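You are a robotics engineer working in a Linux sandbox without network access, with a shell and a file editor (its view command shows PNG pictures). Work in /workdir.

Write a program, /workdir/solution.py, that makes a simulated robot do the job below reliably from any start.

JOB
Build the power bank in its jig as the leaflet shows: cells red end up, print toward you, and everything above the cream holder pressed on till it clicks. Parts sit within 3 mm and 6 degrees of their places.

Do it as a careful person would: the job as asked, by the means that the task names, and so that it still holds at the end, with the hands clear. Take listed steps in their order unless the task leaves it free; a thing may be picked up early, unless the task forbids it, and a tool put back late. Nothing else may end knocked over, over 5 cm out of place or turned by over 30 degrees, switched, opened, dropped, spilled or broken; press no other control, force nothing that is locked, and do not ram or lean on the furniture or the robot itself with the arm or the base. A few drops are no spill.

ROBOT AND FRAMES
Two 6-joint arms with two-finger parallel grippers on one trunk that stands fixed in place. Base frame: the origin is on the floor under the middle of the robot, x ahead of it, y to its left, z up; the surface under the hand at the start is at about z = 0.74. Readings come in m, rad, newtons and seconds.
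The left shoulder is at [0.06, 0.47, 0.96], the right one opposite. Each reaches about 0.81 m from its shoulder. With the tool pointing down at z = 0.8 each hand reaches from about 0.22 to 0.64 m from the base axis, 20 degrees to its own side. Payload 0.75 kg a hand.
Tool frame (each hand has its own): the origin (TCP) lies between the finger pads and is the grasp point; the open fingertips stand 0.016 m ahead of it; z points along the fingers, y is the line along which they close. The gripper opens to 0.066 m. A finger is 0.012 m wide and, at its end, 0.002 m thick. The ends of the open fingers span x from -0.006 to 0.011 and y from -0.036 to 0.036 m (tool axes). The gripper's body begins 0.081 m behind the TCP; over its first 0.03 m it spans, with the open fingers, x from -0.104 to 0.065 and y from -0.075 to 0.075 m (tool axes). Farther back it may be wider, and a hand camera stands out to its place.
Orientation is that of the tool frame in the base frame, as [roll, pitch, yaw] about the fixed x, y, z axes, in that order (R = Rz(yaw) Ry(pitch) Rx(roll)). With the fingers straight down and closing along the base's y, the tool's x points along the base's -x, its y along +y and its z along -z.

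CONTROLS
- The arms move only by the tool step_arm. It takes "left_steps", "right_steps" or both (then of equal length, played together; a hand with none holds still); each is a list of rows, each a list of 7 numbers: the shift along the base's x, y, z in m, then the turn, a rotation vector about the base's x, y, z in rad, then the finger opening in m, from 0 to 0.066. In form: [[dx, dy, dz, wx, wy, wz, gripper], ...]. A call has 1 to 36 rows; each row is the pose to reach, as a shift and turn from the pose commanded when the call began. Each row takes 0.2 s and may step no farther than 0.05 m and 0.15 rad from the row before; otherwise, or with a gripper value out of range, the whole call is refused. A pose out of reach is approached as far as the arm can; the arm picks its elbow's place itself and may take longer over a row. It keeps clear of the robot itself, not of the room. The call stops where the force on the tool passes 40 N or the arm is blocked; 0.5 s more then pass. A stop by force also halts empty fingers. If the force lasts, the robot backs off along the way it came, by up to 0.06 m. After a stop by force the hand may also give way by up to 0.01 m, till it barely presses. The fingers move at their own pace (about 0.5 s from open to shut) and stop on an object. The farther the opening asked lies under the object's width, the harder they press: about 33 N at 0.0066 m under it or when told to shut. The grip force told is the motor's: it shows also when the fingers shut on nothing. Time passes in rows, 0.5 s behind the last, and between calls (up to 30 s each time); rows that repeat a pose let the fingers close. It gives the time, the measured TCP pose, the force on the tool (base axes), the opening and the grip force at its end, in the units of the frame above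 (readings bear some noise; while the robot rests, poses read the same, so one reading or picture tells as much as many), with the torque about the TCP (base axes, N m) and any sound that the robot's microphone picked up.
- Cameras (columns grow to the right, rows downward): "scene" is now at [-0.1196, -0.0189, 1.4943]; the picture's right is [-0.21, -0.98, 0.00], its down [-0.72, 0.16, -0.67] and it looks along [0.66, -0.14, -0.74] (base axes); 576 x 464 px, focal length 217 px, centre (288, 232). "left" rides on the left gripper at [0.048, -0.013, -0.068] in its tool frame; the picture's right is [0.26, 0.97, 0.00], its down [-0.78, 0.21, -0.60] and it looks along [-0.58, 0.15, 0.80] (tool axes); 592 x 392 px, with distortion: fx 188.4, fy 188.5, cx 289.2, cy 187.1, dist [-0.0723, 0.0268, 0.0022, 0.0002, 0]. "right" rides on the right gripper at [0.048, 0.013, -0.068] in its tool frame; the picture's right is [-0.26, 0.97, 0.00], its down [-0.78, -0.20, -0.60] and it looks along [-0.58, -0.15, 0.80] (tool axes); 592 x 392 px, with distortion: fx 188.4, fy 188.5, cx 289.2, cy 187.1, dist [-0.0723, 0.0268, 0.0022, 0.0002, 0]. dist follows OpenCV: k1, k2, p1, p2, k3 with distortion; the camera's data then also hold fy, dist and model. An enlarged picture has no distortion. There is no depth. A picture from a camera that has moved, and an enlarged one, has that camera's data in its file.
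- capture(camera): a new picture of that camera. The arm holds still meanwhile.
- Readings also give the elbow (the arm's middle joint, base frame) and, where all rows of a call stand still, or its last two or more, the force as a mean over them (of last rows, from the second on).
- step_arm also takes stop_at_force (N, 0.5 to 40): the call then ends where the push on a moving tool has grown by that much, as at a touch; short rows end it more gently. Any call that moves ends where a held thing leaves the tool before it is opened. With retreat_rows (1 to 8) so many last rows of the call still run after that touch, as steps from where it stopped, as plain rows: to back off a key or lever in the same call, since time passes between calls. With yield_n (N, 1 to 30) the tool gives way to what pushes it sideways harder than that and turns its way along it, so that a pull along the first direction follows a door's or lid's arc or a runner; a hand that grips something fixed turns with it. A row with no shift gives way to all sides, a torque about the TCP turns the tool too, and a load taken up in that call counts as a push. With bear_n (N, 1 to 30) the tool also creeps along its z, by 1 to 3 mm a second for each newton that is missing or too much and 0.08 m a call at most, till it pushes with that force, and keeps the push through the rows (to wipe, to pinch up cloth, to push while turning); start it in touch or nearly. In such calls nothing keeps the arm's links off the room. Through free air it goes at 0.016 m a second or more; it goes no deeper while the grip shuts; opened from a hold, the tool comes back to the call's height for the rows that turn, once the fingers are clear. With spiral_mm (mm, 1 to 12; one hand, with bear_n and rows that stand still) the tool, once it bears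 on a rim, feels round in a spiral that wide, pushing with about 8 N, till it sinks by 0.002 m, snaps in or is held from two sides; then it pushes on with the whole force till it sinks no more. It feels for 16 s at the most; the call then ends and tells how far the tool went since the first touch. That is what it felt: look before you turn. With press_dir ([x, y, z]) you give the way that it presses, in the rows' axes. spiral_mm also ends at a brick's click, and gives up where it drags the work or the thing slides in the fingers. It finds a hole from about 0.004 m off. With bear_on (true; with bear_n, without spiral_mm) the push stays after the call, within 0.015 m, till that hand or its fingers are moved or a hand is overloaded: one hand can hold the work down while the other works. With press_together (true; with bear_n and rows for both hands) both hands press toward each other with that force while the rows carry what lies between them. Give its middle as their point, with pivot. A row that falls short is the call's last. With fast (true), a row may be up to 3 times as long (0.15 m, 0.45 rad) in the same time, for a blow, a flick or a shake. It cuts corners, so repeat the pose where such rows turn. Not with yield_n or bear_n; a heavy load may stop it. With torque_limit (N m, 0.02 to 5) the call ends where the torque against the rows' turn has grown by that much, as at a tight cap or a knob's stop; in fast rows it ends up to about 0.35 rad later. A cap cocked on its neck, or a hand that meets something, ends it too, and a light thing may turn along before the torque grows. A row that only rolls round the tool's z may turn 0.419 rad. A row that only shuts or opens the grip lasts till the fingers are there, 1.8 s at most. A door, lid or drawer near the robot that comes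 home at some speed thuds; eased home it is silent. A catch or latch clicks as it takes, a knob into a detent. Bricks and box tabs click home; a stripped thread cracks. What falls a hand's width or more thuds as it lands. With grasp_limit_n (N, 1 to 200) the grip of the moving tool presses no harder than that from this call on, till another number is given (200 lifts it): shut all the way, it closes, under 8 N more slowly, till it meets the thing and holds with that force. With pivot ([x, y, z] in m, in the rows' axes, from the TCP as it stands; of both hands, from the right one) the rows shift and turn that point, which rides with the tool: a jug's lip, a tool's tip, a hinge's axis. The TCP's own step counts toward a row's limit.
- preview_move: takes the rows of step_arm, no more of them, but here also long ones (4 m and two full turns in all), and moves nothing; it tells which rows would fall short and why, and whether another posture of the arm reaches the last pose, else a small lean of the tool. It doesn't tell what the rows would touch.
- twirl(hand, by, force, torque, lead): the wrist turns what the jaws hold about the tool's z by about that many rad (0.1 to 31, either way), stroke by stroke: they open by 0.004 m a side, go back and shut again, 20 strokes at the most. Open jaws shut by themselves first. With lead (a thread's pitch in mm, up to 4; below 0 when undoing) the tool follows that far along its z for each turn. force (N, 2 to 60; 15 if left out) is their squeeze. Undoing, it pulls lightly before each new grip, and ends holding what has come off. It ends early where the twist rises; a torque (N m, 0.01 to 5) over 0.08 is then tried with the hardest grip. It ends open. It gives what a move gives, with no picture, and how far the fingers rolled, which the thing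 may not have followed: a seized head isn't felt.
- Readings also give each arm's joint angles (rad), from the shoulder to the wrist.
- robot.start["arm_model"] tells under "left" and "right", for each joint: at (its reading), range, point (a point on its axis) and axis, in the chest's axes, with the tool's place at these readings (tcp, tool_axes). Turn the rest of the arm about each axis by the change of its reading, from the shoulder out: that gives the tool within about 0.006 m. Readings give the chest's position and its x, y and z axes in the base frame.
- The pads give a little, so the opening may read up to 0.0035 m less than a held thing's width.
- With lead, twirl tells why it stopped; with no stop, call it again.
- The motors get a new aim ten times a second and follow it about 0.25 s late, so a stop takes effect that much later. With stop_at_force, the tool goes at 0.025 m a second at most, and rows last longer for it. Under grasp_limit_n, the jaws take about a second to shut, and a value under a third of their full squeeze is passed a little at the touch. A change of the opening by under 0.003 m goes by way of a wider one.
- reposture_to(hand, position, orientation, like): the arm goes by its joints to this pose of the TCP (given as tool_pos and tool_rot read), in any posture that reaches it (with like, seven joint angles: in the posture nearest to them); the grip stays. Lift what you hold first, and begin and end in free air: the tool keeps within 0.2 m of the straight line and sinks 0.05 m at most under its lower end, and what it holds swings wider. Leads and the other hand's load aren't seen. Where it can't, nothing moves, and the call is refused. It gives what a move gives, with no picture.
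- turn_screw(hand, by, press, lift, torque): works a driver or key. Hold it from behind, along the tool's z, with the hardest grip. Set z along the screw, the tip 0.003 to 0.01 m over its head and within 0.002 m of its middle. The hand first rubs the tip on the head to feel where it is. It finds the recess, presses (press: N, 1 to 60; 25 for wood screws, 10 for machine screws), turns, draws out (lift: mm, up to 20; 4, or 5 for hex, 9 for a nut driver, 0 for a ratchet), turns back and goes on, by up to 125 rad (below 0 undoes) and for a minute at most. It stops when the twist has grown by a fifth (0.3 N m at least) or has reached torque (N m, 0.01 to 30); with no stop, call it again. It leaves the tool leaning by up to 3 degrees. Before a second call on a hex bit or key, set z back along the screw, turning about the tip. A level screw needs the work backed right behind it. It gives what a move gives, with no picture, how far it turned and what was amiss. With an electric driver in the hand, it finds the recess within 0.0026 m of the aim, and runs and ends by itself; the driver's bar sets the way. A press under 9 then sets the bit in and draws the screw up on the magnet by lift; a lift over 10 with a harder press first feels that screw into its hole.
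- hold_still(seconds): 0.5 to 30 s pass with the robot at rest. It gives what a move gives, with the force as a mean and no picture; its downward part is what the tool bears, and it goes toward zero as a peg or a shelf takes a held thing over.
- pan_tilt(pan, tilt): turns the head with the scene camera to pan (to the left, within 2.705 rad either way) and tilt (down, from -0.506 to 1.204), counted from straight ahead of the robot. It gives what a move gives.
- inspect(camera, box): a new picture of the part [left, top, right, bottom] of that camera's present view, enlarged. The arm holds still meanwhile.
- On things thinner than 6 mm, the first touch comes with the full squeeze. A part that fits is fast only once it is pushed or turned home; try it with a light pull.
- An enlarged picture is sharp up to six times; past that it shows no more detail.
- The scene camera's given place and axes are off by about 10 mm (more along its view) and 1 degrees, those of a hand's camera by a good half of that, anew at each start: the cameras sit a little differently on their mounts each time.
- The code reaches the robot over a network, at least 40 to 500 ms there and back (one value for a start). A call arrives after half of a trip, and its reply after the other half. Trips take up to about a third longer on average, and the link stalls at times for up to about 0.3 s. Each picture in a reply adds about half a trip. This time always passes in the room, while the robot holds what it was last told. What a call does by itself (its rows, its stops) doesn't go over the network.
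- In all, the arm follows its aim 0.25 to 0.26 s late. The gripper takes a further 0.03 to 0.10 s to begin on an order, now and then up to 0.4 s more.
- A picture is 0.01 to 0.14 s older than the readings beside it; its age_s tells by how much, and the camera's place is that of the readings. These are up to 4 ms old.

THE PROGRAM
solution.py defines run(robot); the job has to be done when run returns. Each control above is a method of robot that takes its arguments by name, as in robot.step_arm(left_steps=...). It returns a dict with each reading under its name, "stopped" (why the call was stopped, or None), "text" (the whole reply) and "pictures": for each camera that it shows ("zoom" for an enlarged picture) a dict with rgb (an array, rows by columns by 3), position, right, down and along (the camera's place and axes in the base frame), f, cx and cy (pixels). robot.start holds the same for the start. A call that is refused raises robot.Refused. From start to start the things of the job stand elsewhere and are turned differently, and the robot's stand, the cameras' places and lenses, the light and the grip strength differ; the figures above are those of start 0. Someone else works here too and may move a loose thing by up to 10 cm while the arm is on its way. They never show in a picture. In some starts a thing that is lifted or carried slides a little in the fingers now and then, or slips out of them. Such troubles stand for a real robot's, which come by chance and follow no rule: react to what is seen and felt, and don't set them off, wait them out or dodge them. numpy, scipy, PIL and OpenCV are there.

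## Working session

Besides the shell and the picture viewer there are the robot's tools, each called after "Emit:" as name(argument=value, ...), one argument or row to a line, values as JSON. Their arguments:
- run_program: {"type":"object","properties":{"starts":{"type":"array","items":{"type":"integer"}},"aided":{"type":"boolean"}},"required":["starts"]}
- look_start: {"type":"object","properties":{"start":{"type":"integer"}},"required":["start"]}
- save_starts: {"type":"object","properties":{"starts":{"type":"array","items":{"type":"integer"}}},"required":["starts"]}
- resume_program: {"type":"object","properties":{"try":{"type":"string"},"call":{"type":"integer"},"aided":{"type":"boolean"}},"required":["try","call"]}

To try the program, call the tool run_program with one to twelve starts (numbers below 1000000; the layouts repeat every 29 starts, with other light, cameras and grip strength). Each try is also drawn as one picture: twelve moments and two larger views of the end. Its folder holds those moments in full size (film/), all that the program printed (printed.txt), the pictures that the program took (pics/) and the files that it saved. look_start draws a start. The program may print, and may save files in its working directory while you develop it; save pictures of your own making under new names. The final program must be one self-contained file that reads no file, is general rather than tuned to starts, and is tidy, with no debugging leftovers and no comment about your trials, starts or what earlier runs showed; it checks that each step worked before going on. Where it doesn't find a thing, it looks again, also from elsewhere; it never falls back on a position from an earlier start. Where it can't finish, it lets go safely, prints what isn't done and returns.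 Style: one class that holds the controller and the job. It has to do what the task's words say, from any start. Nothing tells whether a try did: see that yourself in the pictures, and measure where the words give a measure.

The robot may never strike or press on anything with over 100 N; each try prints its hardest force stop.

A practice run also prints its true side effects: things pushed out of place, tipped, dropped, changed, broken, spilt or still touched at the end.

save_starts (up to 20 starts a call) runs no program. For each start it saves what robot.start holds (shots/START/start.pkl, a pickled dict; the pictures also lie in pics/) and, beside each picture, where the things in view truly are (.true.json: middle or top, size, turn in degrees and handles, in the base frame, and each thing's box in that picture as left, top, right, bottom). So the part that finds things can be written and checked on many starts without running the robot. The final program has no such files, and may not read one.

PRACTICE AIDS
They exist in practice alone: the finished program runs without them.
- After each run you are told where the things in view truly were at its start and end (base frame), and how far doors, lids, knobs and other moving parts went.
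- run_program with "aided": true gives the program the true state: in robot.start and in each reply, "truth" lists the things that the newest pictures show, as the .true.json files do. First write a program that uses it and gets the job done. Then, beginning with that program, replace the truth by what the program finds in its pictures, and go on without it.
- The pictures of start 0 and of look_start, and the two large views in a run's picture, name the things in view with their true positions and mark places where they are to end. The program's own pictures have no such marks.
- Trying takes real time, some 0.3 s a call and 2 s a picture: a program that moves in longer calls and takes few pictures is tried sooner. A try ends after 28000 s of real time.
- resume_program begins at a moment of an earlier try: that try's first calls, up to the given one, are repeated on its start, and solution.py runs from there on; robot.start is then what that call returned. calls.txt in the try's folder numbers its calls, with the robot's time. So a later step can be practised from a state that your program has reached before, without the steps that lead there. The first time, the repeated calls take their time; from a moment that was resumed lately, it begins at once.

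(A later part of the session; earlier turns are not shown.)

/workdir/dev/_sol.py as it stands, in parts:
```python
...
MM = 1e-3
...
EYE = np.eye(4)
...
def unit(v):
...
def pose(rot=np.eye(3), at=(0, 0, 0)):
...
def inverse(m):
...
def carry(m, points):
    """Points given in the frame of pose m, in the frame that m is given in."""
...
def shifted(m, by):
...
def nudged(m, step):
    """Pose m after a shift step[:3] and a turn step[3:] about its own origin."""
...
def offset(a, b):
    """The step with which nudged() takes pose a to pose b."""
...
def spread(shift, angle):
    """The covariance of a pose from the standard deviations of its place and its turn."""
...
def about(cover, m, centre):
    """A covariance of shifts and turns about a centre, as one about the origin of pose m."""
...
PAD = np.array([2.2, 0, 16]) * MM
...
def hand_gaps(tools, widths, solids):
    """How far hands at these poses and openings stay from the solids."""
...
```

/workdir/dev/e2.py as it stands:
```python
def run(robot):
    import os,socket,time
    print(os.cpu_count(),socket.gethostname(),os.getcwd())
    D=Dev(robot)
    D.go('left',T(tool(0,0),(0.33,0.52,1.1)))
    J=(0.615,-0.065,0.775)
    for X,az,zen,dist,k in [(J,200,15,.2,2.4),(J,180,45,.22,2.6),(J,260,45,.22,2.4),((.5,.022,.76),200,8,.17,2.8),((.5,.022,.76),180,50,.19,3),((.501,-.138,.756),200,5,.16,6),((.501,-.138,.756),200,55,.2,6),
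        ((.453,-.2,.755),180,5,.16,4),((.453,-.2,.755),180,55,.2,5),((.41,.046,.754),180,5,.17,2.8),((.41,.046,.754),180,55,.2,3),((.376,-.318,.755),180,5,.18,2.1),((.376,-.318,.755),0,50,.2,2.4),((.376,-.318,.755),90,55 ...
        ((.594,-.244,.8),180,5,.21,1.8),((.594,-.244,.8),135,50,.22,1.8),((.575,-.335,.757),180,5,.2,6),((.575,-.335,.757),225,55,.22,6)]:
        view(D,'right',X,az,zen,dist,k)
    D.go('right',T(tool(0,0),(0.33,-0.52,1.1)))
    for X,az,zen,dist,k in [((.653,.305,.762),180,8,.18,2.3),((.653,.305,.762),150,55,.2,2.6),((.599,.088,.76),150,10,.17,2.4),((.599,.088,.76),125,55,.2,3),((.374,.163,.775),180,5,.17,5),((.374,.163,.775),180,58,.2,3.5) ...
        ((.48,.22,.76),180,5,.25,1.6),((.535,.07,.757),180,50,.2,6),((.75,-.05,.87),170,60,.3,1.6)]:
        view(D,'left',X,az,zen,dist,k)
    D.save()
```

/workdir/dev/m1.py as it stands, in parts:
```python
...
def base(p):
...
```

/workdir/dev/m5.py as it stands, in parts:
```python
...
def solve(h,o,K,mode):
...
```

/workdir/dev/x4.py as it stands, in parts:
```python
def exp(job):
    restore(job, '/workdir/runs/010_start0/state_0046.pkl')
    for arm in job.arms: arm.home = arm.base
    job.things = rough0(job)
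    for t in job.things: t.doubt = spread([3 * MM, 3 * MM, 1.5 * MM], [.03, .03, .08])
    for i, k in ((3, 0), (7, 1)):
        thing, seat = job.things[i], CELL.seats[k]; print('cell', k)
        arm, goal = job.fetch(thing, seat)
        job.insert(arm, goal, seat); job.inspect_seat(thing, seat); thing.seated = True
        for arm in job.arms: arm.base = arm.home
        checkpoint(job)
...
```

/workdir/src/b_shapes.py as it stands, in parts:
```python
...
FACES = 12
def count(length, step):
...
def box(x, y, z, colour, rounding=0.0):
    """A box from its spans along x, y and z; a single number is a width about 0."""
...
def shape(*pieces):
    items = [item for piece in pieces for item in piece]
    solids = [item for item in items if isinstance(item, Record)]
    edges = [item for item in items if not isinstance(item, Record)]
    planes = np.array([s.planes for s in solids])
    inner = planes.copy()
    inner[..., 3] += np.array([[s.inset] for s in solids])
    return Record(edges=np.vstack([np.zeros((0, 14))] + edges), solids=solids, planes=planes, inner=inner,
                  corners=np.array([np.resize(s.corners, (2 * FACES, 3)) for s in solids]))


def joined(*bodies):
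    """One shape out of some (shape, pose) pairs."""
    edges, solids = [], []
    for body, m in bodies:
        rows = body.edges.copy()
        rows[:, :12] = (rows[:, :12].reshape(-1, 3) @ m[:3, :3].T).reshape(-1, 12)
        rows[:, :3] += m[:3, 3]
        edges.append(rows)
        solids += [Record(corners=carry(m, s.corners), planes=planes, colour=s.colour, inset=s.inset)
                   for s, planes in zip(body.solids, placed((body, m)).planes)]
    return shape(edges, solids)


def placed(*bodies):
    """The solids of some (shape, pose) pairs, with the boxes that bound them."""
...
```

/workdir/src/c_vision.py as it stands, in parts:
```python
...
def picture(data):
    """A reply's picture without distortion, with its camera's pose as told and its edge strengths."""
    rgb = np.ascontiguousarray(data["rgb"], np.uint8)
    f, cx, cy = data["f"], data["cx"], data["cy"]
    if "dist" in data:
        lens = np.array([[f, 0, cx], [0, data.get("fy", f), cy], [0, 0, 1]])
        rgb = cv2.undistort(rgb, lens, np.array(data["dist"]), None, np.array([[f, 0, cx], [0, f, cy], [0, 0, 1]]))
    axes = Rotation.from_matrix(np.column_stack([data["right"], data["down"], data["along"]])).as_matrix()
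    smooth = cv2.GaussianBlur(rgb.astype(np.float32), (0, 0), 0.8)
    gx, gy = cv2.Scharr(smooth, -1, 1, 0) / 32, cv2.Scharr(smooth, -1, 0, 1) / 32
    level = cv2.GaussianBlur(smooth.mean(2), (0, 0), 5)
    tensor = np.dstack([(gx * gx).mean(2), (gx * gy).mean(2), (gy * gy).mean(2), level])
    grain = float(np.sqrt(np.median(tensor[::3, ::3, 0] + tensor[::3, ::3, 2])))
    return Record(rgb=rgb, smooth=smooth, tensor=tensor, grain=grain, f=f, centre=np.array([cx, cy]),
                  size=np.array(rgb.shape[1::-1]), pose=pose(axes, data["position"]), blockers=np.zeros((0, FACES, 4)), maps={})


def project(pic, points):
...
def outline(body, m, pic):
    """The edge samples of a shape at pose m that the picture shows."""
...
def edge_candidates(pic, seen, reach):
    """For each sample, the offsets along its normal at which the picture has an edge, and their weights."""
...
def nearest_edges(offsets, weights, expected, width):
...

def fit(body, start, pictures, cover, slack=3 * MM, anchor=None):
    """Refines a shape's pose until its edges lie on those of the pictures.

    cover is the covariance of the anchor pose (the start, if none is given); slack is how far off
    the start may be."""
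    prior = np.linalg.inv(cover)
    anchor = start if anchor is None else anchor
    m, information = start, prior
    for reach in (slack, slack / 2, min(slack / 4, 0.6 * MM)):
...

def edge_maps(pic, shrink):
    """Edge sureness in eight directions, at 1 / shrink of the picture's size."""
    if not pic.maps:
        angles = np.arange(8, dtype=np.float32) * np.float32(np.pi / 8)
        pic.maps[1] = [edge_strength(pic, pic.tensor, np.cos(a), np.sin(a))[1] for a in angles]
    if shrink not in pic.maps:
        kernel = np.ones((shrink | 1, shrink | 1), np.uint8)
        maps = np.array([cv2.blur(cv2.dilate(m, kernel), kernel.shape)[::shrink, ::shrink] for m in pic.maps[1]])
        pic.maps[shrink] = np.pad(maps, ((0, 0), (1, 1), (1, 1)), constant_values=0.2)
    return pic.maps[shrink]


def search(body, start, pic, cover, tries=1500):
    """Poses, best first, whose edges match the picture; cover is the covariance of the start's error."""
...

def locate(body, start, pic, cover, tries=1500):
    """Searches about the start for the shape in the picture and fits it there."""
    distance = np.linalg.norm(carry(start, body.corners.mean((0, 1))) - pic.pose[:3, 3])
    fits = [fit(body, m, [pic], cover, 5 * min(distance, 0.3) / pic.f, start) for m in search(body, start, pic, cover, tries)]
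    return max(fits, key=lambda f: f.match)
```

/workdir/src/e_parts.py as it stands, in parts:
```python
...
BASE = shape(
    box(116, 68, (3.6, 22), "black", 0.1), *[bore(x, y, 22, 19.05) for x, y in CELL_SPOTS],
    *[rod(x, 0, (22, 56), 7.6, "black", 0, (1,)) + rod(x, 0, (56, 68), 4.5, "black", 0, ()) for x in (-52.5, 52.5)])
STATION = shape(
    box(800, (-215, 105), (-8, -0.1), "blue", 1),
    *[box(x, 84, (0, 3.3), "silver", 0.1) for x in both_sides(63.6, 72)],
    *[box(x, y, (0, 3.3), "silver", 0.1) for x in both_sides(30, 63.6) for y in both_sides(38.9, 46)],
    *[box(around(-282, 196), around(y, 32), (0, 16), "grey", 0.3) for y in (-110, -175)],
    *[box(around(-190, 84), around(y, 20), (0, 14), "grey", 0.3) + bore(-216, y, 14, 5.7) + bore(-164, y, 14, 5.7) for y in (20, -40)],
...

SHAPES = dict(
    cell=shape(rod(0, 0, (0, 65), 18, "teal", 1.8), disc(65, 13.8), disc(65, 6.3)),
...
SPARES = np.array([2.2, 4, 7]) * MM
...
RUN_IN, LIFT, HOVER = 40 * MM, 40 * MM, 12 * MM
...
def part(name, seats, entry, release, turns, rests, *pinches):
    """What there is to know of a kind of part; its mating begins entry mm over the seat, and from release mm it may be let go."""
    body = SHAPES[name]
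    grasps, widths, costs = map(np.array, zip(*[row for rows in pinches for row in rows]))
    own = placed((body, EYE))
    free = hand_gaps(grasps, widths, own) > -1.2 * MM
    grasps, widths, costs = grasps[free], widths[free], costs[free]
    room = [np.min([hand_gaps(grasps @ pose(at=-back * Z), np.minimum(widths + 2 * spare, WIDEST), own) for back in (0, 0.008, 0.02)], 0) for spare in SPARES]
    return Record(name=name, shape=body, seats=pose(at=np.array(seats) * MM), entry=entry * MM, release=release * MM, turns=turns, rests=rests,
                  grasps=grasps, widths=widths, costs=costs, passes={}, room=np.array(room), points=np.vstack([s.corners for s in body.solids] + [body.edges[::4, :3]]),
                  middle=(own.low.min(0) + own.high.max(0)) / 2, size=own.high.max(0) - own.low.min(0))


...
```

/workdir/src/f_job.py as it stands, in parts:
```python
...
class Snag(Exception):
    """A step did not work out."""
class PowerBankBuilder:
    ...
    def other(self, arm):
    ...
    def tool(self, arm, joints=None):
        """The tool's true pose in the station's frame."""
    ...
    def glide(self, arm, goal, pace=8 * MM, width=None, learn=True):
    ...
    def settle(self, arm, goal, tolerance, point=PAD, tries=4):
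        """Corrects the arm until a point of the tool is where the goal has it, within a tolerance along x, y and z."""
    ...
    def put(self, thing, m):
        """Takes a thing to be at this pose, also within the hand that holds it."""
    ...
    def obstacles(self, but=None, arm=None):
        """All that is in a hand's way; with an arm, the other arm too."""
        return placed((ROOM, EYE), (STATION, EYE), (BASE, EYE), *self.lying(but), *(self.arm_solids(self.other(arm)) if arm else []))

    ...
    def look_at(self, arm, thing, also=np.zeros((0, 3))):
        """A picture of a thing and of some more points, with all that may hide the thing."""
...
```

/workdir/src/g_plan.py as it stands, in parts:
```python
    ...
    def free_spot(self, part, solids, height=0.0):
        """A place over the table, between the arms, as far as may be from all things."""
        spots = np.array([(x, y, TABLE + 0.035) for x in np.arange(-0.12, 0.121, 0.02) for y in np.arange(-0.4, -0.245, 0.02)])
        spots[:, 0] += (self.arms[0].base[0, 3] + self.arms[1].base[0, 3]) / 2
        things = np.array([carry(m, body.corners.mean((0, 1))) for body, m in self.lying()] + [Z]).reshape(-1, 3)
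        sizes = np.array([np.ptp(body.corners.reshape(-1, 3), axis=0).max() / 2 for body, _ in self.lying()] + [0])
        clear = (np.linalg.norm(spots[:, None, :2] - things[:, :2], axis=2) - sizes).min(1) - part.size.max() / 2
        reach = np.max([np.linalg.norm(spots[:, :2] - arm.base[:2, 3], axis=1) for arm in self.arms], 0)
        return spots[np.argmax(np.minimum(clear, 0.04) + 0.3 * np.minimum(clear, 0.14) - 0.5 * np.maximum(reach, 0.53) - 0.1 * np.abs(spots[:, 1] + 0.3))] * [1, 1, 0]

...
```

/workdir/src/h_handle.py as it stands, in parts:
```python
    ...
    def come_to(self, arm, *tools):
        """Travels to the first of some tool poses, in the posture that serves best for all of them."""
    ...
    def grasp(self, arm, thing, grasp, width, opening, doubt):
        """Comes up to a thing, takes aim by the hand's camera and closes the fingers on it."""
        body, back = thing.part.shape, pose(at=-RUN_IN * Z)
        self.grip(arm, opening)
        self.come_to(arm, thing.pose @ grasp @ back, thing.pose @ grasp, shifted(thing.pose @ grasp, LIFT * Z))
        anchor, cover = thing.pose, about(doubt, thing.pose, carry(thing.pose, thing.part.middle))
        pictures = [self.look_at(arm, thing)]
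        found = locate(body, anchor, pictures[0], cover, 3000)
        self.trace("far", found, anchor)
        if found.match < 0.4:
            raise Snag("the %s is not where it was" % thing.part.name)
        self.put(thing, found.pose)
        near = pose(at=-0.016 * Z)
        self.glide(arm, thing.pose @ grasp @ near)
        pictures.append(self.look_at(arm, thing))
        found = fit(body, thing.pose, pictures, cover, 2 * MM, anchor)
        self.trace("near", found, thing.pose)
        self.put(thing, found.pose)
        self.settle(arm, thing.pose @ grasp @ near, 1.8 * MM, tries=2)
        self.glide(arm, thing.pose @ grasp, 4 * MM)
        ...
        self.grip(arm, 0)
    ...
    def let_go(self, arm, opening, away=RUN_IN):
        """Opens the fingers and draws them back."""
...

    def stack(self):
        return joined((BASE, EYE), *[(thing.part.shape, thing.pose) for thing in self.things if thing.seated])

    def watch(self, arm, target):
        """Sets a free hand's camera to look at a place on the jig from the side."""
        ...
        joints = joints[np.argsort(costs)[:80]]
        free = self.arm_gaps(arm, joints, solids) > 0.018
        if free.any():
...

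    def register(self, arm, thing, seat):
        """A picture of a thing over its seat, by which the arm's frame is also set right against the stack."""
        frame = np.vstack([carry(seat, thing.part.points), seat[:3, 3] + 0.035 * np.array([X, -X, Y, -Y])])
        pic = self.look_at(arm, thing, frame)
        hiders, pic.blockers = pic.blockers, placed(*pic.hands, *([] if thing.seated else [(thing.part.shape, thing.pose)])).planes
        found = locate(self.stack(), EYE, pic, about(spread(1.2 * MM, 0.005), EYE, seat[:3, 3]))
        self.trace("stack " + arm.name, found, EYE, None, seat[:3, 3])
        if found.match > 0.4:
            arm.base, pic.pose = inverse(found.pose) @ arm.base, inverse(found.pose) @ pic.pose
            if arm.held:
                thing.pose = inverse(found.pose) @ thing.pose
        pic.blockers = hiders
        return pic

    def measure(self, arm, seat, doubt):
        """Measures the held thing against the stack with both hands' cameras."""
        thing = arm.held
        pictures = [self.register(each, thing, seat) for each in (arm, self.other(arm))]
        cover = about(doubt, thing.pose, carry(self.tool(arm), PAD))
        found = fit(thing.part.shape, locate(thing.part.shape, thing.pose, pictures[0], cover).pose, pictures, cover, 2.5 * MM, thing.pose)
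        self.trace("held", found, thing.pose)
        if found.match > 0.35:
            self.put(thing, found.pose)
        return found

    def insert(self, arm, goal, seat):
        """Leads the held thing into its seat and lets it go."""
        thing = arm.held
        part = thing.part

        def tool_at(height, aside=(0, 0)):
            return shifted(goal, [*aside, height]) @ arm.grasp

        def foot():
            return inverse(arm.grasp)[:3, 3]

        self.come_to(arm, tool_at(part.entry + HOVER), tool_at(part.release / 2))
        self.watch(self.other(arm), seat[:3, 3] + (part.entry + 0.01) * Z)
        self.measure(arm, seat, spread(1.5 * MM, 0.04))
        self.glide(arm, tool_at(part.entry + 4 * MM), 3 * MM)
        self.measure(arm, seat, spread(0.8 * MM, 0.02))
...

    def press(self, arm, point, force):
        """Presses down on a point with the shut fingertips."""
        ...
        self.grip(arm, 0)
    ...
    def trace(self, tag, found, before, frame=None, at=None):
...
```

View /workdir/pics/a.png

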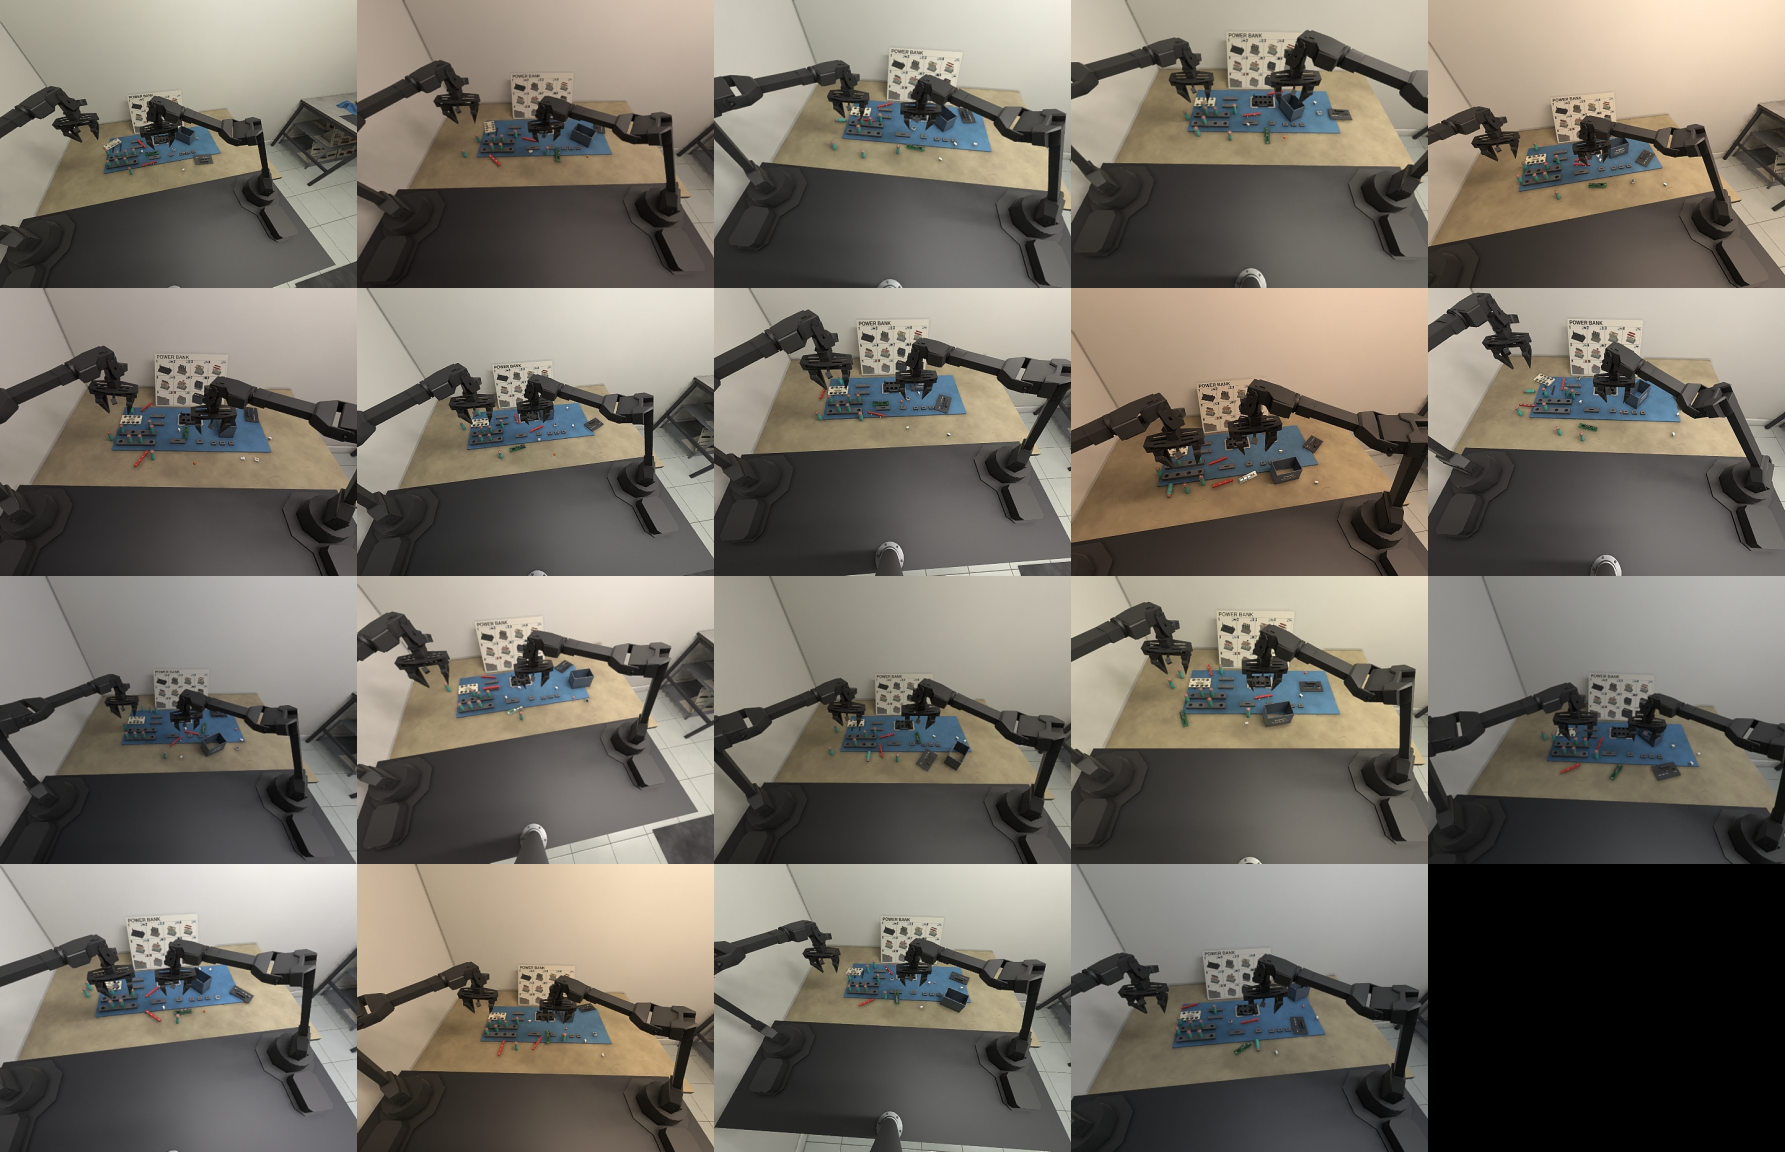

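```bash
cd /workdir/src; export OMP_NUM_THREADS=1; python3 - <<'E'
def sub(f,a,b,n=1):
    s=open(f).read(); assert s.count(a)>=1,(f,a); open(f,'w').write(s.replace(a,b) if n==0 else s.replace(a,b,n))
def between(f,a,b,new):
    s=open(f).read(); i=s.index(a); j=s.index(b,i+1) if b else len(s); open(f,'w').write(s[:i]+new+s[j:])
open('/workdir/dev/ed.py','w').write('''import os
os.chdir('/workdir/src')
def sub(f,a,b,n=1):
    s=open(f).read(); assert s.count(a)>=1,(f,a); open(f,'w').write(s.replace(a,b) if n==0 else s.replace(a,b,n))
def between(f,a,b,new):
    s=open(f).read(); i=s.index(a); j=s.index(b,i+1) if b else len(s); open(f,'w').write(s[:i]+new+s[j:])
''')
between('c_vision.py','def fit(','def edge_maps','''def leeway_of(body, m, pic):
    """The covariance by which a shape may seem to be off: the camera's pose and the shape's size are not exact."""
    sight = np.r_[(carry(m, body.middle) - pic.pose[:3, 3]) * 0.12 * MM / np.median(body.size), 0, 0, 0]
    return about(pic.cover, m, np.zeros(3)) + np.outer(sight, sight)


def fit(body, start, pic, cover, slack=3 * MM, anchor=None):
    """Refines a shape's pose until its edges lie on those of the picture.

    cover is the covariance of the anchor pose (the start, if none is given); slack is how far off
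    the start may be. The result holds the pose as it seems, and what follows for the true pose."""
    anchor = start if anchor is None else anchor
    m, prior = start, np.linalg.inv(cover + leeway_of(body, anchor, pic))
    for reach in (slack, slack / 2, min(slack / 4, 0.6 * MM)):
        seen = outline(body, m, pic)
        if len(seen.index) < 6:
            return Record(pose=anchor, seems=anchor, match=0.0, cover=cover, seen=0)
        pixels = max(reach * pic.f / np.median(seen.depth), 1.6)
        candidates = edge_candidates(pic, seen, int(min(1.5 * pixels + 2, 45)))
        for narrow in (1.0, 0.7, 0.5, 0.4):
            points = carry(m, seen.local)
            now, depth = project(pic, points)
            moved = ((now - seen.pixels) * seen.normals).sum(1)
            width = max(narrow * pixels, 0.8)
            found, sure = nearest_edges(*candidates, moved, width)
            miss = found - moved
            slant = ((now - pic.centre) / pic.f * seen.normals).sum(1)
            pull = np.c_[seen.normals, -slant] @ pic.pose[:3, :3].T * (pic.f / depth)[:, None]
            rows = np.c_[pull, np.cross(points - m[:3, 3], pull)]
            noise = 0.5 ** 2 + (0.12 * MM * pic.f / depth) ** 2
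            weight = sure * np.where(seen.rim, 1, 0.5) / (1 + (miss / width) ** 2) ** 2 / noise / max(1, len(miss) / 60)
            information = prior + rows.T @ (rows * weight[:, None])
            m = nudged(m, np.linalg.solve(information, prior @ offset(m, anchor) + rows.T @ (weight * miss)))
    share = cover @ prior
    return Record(pose=nudged(anchor, share @ offset(anchor, m)), seems=m, seen=len(miss),
                  match=float(np.mean(np.minimum(2 * sure, 1) * np.exp(-0.125 * miss ** 2 / noise))),
                  cover=cover - share @ cover + share @ np.linalg.inv(information) @ share.T)


''')
between('c_vision.py','def locate(',None,'''def locate(body, start, pic, cover, tries=1500):
    """Searches about the start for the shape in the picture and fits it there."""
    slack = 5 * min(np.linalg.norm(carry(start, body.middle) - pic.pose[:3, 3]), 0.3) / pic.f
    guesses = search(body, start, pic, cover + leeway_of(body, start, pic), tries)
    return max((fit(body, m, pic, cover, slack, start) for m in guesses), key=lambda found: found.match)
''')
sub('c_vision.py','leeway_of','illusion',0)
sub('c_vision.py',"blockers=np.zeros((0, FACES, 4)), maps={})","cover=np.zeros((6, 6)),\n                  blockers=np.zeros((0, FACES, 4)), maps={})")
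between('b_shapes.py',"    return Record(edges=np.vstack([np.zeros((0, 14))]","def joined",'''    corners = np.array([np.resize(s.corners, (2 * FACES, 3)) for s in solids])
    low, high = corners.min((0, 1)), corners.max((0, 1))
    return Record(edges=np.vstack([np.zeros((0, 14))] + edges), solids=solids, planes=planes, inner=inner,
                  corners=corners, middle=(low + high) / 2, size=high - low)


''')
sub('e_parts.py',"middle=(own.low.min(0) + own.high.max(0)) / 2, size=own.high.max(0) - own.low.min(0))","middle=body.middle, size=body.size)")
between('e_parts.py',"ROOM = ","SHAPES = ",'''# The table, the leaflet and the walls; the platform that bears the arms is given in the robot's frame.
ROOM = shape(*[box(*spans, None)[-1:] for spans in ((1800, (-700, 400), (-200, -8)), (440, (120, 220), (-8, 330)),
                                                    ((-900, -700), (-700, 400), (-8, 900)), (1800, (290, 400), (-8, 900)))])
PLATFORM = shape(box((-300, 185), 1300, (700, 840), None)[-1:])

''')
sub('f_job.py',"return placed((ROOM, EYE), (STATION, EYE), (BASE, EYE), *self","return placed((ROOM, EYE), (PLATFORM, self.room), (STATION, EYE), (BASE, EYE), *self")
sub('g_plan.py',"for y in np.arange(-0.4, -0.245, 0.02)","for y in np.arange(-0.35, -0.245, 0.02)")
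sub('h_handle.py',"solids) > 0.018","solids) > 0.014")
between('h_handle.py',"        pictures = [self.look_at(arm, thing)]","        self.settle(arm, thing.pose @ grasp @ near",'''        found = locate(body, anchor, self.look_at(arm, thing), cover, 3000)
        self.trace("far", found, anchor)
        if found.match < 0.5:
            raise Snag("the %s is not where it was" % thing.part.name)
        self.put(thing, found.pose)
        near = pose(at=-0.016 * Z)
        self.glide(arm, thing.pose @ grasp @ near)
        found = locate(body, thing.pose, self.look_at(arm, thing), found.cover + spread(0.3 * MM, 0.005))
        self.trace("near", found, thing.pose)
        self.put(thing, found.pose)
''')
between('h_handle.py',"    def register(","    def press(",'''    def register(self, arm, thing, seat):
        """A picture of a thing at its seat, by which the arm's frame is also set right against the stack."""
        frame = np.vstack([carry(seat, thing.part.points), seat[:3, 3] + 0.035 * np.array([X, -X, Y, -Y])])
        pic = self.look_at(arm, thing, frame)
        hiders, pic.blockers = pic.blockers, placed(*pic.hands, (thing.part.shape, thing.pose)).planes
        cover = about(spread(1.2 * MM, 0.005), EYE, seat[:3, 3])
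        found = locate(self.stack(thing), EYE, pic, cover)
        self.trace("stack " + arm.name, found, EYE, None, seat[:3, 3])
        if found.match > 0.4:
            arm.base, pic.pose, cover = inverse(found.pose) @ arm.base, inverse(found.pose) @ pic.pose, found.cover
            if arm.held:
                thing.pose = inverse(found.pose) @ thing.pose
        pic.blockers, pic.cover = hiders, cover + about(spread(0.1 * MM, 0.001), EYE, seat[:3, 3])
        return pic

    def measure(self, arms, thing, seat, cover):
        """Measures a thing against the stack with the hands' cameras; tells how well the best picture matches."""
        best = 0
        for arm in arms:
            pic = self.register(arm, thing, seat)
            found = locate(thing.part.shape, thing.pose, pic, cover)
            self.trace("  thing", found, thing.pose)
            best = max(best, found.match)
            if found.match > 0.45:
                self.put(thing, found.pose)
                cover = found.cover
        return best

    def insert(self, arm, goal, seat):
        """Leads the held thing into its seat and lets it go."""
        thing, arms = arm.held, (arm, self.other(arm))
        part = thing.part

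        def tool_at(height, aside=(0, 0)):
            return shifted(goal, [*aside, height]) @ arm.grasp

        def measure(shift, angle):
            return self.measure(arms, thing, seat, about(spread(shift, angle), thing.pose, carry(self.tool(arm), PAD)))

        self.come_to(arm, tool_at(part.entry + HOVER), tool_at(part.release / 2))
        self.watch(arms[1], seat[:3, 3] + (part.entry + 0.01) * Z)
        measure(1.5 * MM, 0.04)
        self.glide(arm, tool_at(part.entry + 4 * MM), 3 * MM)
        outward = unit(seat[:2, 3] - arm.base[:2, 3])
        spots = np.mgrid[-3:3.1:0.25, -3:3.1:0.25].reshape(2, -1).T * MM
        chances = 1 / (1 + np.square(spots / (0.9 * MM)).sum(1)) ** 2
        for attempt in range(25):
            if attempt % 3 == 0:
                measure(0.8 * MM, 0.02)
            aside = spots[chances.argmax()] - 0.4 * MM * outward
            miss = self.settle(arm, tool_at(part.entry + 3 * MM, aside), [0.6 * MM, 0.6 * MM, 2 * MM], inverse(arm.grasp)[:3, 3], 3)
            before = thing.pose[:3, 3] - goal[:3, 3]
            reply = self.glide(arm, tool_at(part.entry - 4.5 * MM, aside), 2 * MM, learn=False)
            at = thing.pose[:3, 3] - goal[:3, 3]
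            print("   peck", attempt, (aside * 1e3).round(1), round(miss, 1), (before * 1e3).round(1), (at * 1e3).round(1), (offset(goal, thing.pose)[3:] * 1e3).round(), reply[arm.name + "_force"], reply.get("sound", ""))
            if at[2] < part.entry - 2.2 * MM:
                break
            swept = np.linspace(at[:2], at[:2] - 1.5 * MM * outward, 5)[:, None]
            chances *= 1 - 0.8 * np.exp(-np.square((spots - swept) / (0.5 * MM)).sum(2).min(0))
            self.glide(arm, tool_at(part.entry + 3 * MM, at[:2]), 5 * MM, learn=False)
        else:
            raise Snag("the %s does not enter its seat" % part.name)
        heights = np.linspace(-1.5 * MM, part.release, 12)
        clear = hand_gaps(np.array([tool_at(max(h, 0)) for h in heights]), arm.grip_width + 2 * SPARES[0], self.obstacles()) > 0.5 * MM
        reply = self.glide(arm, tool_at(heights[np.argmax(clear) if clear.any() else -1], at[:2]), 2 * MM, learn=False)
        print("   sunk", ((thing.pose[:3, 3] - goal[:3, 3]) * 1e3).round(1), (offset(goal, thing.pose)[3:] * 1e3).round(), reply[arm.name + "_force"], reply.get("sound", ""))
        self.let_go(arm, arm.grip_width + 2 * SPARES[0], 0.03)

    def inspect_seat(self, arms, thing, seat):
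        """How far a thing that was let go lies off its seat."""
        like = seat @ thing.part.turns
        seat = like[np.linalg.norm(offset(like, thing.pose)[:, 3:], axis=1).argmin()]
        thing.pose = shifted(seat, np.clip(thing.pose[2, 3] - seat[2, 3], 0, 0.004) / 2 * Z)
        self.measure(arms, thing, seat, spread([0.7 * MM, 0.7 * MM, 3 * MM], 0.03))
        print("   seated", (offset(seat, thing.pose) * 1e3).round(1))

''')
sub('h_handle.py','''    def stack(self):
        return joined((BASE, EYE), *[(thing.part.shape, thing.pose) for thing in self.things if thing.seated])''','''    def stack(self, but=None):
        return joined((BASE, EYE), *[(thing.part.shape, thing.pose) for thing in self.things if thing.seated and thing is not but])''')
sub('/workdir/dev/x4.py',"job.inspect_seat(thing, seat)","job.inspect_seat((job.other(arm), arm), thing, seat)")
sub('/workdir/dev/x4.py',"((3, 0), (7, 1))","((3, 0), (7, 1), (2, 2))")
E
python3 build.py ../dev/rec.py ../dev/hand0.py ../dev/x4.py; grep -n "fit(" *.py | grep -v "def "
```

```text
c_vision.py:195:    return max((fit(body, m, pic, cover, slack, start) for m in guesses), key=lambda found: found.match)
f_job.py:314:        return misfit(least_squares(misfit, np.zeros(18), loss="soft_l1", f_scale=2, x_scale=0.01, diff_step=None, max_nfev=30).x)
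```

Emit:
resume_program(
  try="010_start0",
  call=46,
)

```text
start 0: the program ran to its end; ended at 484 s after 387 calls; force stops 0; side effects: bank cell is still touched; picture: runs/019_start0/film.png
truly, at the start (base frame, m): teal battery cell middle [0.448, 0.295, 0.78], turned 90.0 degrees; teal battery cell middle [0.448, 0.243, 0.78], turned 130.0 degrees; teal battery cell middle [0.448, 0.191, 0.78], turned 170.0 degrees; teal battery cell middle [0.374, 0.163, 0.772], turned 9.0 degrees; teal battery cell middle [0.546, 0.315, 0.78], turned -15.0 degrees; teal battery cell middle [0.513, 0.243, 0.78], turned -70.0 degrees; teal battery cell middle [0.513, 0.191, 0.78], turned -30.0 degrees; teal battery cell middle [0.513, 0.139, 0.78], turned 10.0 degrees; cream cell holder middle [0.653, 0.305, 0.762], turned 123.0 degrees; red contact rail middle [0.599, 0.088, 0.76], turned -146.0 degrees; red contact rail middle [0.41, 0.046, 0.754], turned 97.0 degrees; green charge board middle [0.5, 0.022, 0.76], turned -90.0 degrees; white charge display middle [0.501, -0.138, 0.756], turned 88.0 degrees; grey case shell middle [0.594, -0.244, 0.792], turned 44.0 degrees; black case lid middle [0.376, -0.318, 0.755], turned 83.0 degrees; orange button cap middle [0.453, -0.2, 0.755], turned -141.0 degrees
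truly, at the end (base frame, m): teal battery cell middle [0.448, 0.295, 0.78], turned 90.0 degrees; teal battery cell middle [0.448, 0.243, 0.78], turned 130.0 degrees; teal battery cell middle [0.646, -0.076, 0.803], turned -36.0 degrees; teal battery cell middle [0.644, -0.026, 0.784], turned 5.0 degrees; teal battery cell middle [0.546, 0.315, 0.78], turned -15.0 degrees; teal battery cell middle [0.513, 0.243, 0.78], turned -70.0 degrees; teal battery cell middle [0.513, 0.191, 0.78], turned -30.0 degrees; teal battery cell middle [0.645, -0.052, 0.784], turned 172.0 degrees; cream cell holder middle [0.653, 0.305, 0.762], turned 122.0 degrees; red contact rail middle [0.599, 0.088, 0.76], turned -146.0 degrees; red contact rail middle [0.41, 0.046, 0.754], turned 97.0 degrees; green charge board middle [0.5, 0.022, 0.76], turned -90.0 degrees; white charge display middle [0.501, -0.138, 0.756], turned 88.0 degrees; grey case shell middle [0.594, -0.244, 0.792], turned 44.0 degrees; black case lid middle [0.376, -0.318, 0.755], turned 83.0 degrees; white dust plug middle [0.322, -0.164, 0.75], turned 111.0 degrees
 0.2] 0.6 [ 0.9  0.5 21.1] [-0.3  1.1 19.6] [ 4.  7. -2.] [-1.9, -1.5, 2.5] 
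   377 stack right 0.74/76 [0.2 0.1 0. ] [-2. -0. -0.] sd [0.2 0.1 0.4] [2. 4. 2.]
   377   thing 0.81/70 [ 1.1 -1.3  0.5] [-16. -19.  -1.] sd [0.2 0.2 0.6] [ 4.  4. 18.]
   378 stack left 0.81/483 [ 0.1 -0.2  0.2] [ 0.  0. -2.] sd [0.7 0.5 0.6] [3. 2. 2.]
   378   thing 0.46/50 [-0.3  0.2 -1.4] [-2. -6.  1.] sd [0.2 0.2 0.3] [ 4.  4. 18.]
   peck 15 [1.  0.2] 1.2 [ 1.5  0.4 21.3] [-0.2  2.1 18.6] [ 9. 11. -6.] [3.6, 2.4, 3.0] 
   peck 16 [-0.5 -0.1] 0.5 [-0.3 -0.3 20.8] [-1.1  1.  18.7] [7. 2. 0.] [0.8, -1.5, 1.9] 
   peck 17 [ 1.2 -0.1] 2.3 [ 2.1  0.9 21.2] [ 0.4  1.1 18.6] [ 8.  1. -3.] [-1.1, -1.6, 3.3] 
   393 stack right 0.72/79 [ 0.1 -0.  -0.4] [ 0. -1. -1.] sd [0.2 0.1 0.4] [2. 4. 2.]
   393   thing 0.74/68 [-0.7  0.6  0.4] [13. 13. -1.] sd [0.2 0.2 0.6] [ 4.  5. 19.]
   394 stack left 0.81/487 [ 0.  -0.1 -0. ] [-0. -0. -0.] sd [0.7 0.5 0.6] [3. 2. 2.]
   394   thing 0.58/38 [-0.3  0.2 -1.1] [-1. -3.  2.] sd [0.2 0.2 0.3] [ 4.  4. 19.]
   peck 18 [-0.8 -0.1] 1.5 [-0.8 -0.9 20.7] [-0.9  1.3 18.4] [16. -1.  7.] [-8.9, -5.5, 2.2] 
   peck 19 [ 1.7 -1.1] 2.8 [ 3.3 -1.5 19. ] [ 0.8 -1.9 15.9] [-5.  2. -3.] [-2.9, -2.1, 2.4] 
   peck 20 [ 1.7 -1.1] 3.8 [ 3.6  0.1 22.1] [ 0.5 -0.8 18.5] [ 2.  7. -2.] [-4.0, -2.4, 4.1] 
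   410 stack right 0.72/61 [ 0.4  0.  -0. ] [ 1.  0. -0.] sd [0.3 0.2 0.5] [3. 4. 4.]
   410   thing 0.80/69 [-0.6  0.6  0.7] [15. 13. -1.] sd [0.3 0.3 0.6] [ 4.  5. 19.]
   411 stack left 0.80/484 [ 0.2 -0.4  0.1] [-0.  0. -2.] sd [0.7 0.5 0.6] [3. 2. 2.]
   411   thing 0.58/60 [-0.4 -0.  -1. ] [-3. -0. -0.] sd [0.2 0.2 0.2] [ 4.  4. 19.]
   peck 21 [ 1.7 -1.1] 2.9 [ 3.1 -1.9 19.3] [ 2.7  1.2 18.6] [14. -3.  7.] [-10.6, -6.5, 1.9] 
   peck 22 [ 1.7 -1.1] 1.9 [ 0.7 -1.6 21.5] [ 1.2  1.4 18.7] [12.  1.  9.] [-1.9, -2.3, 2.4] 
   peck 23 [ 1.7 -1.1] 0.4 [ 1.6 -1.2 20.7] [ 0.2  0.9 20.9] [ 5.  9. -5.] [0.4, 2.1, 2.9] 
   427 stack right 0.68/79 [-0.2 -0.3  0.5] [-1. -1. -0.] sd [0.2 0.1 0.5] [2. 4. 2.]
   427   thing 0.81/61 [-1.6 -1.4  0.9] [-16.  20.   1.] sd [0.3 0.3 0.6] [ 5.  5. 19.]
   428 stack left 0.81/484 [-0.1  0.5 -0.1] [-0. -0.  1.] sd [0.7 0.5 0.6] [3. 2. 2.]
   428   thing 0.53/45 [-0.1  0.2 -0.3] [ 1. -2.  4.] sd [0.2 0.2 0.2] [ 4.  4. 19.]
   peck 24 [-0.8 -0.1] 1.6 [-0.4  0.7 21.1] [-2.   1.4 18.3] [12. -1. 10.] [-9.0, -7.3, 3.0] 
EXC Snag('the cell does not enter its seat') insert:1334 <- exp:1461 <- develop:1428
calls 433 pics 61 real 618 s cpu 15
```

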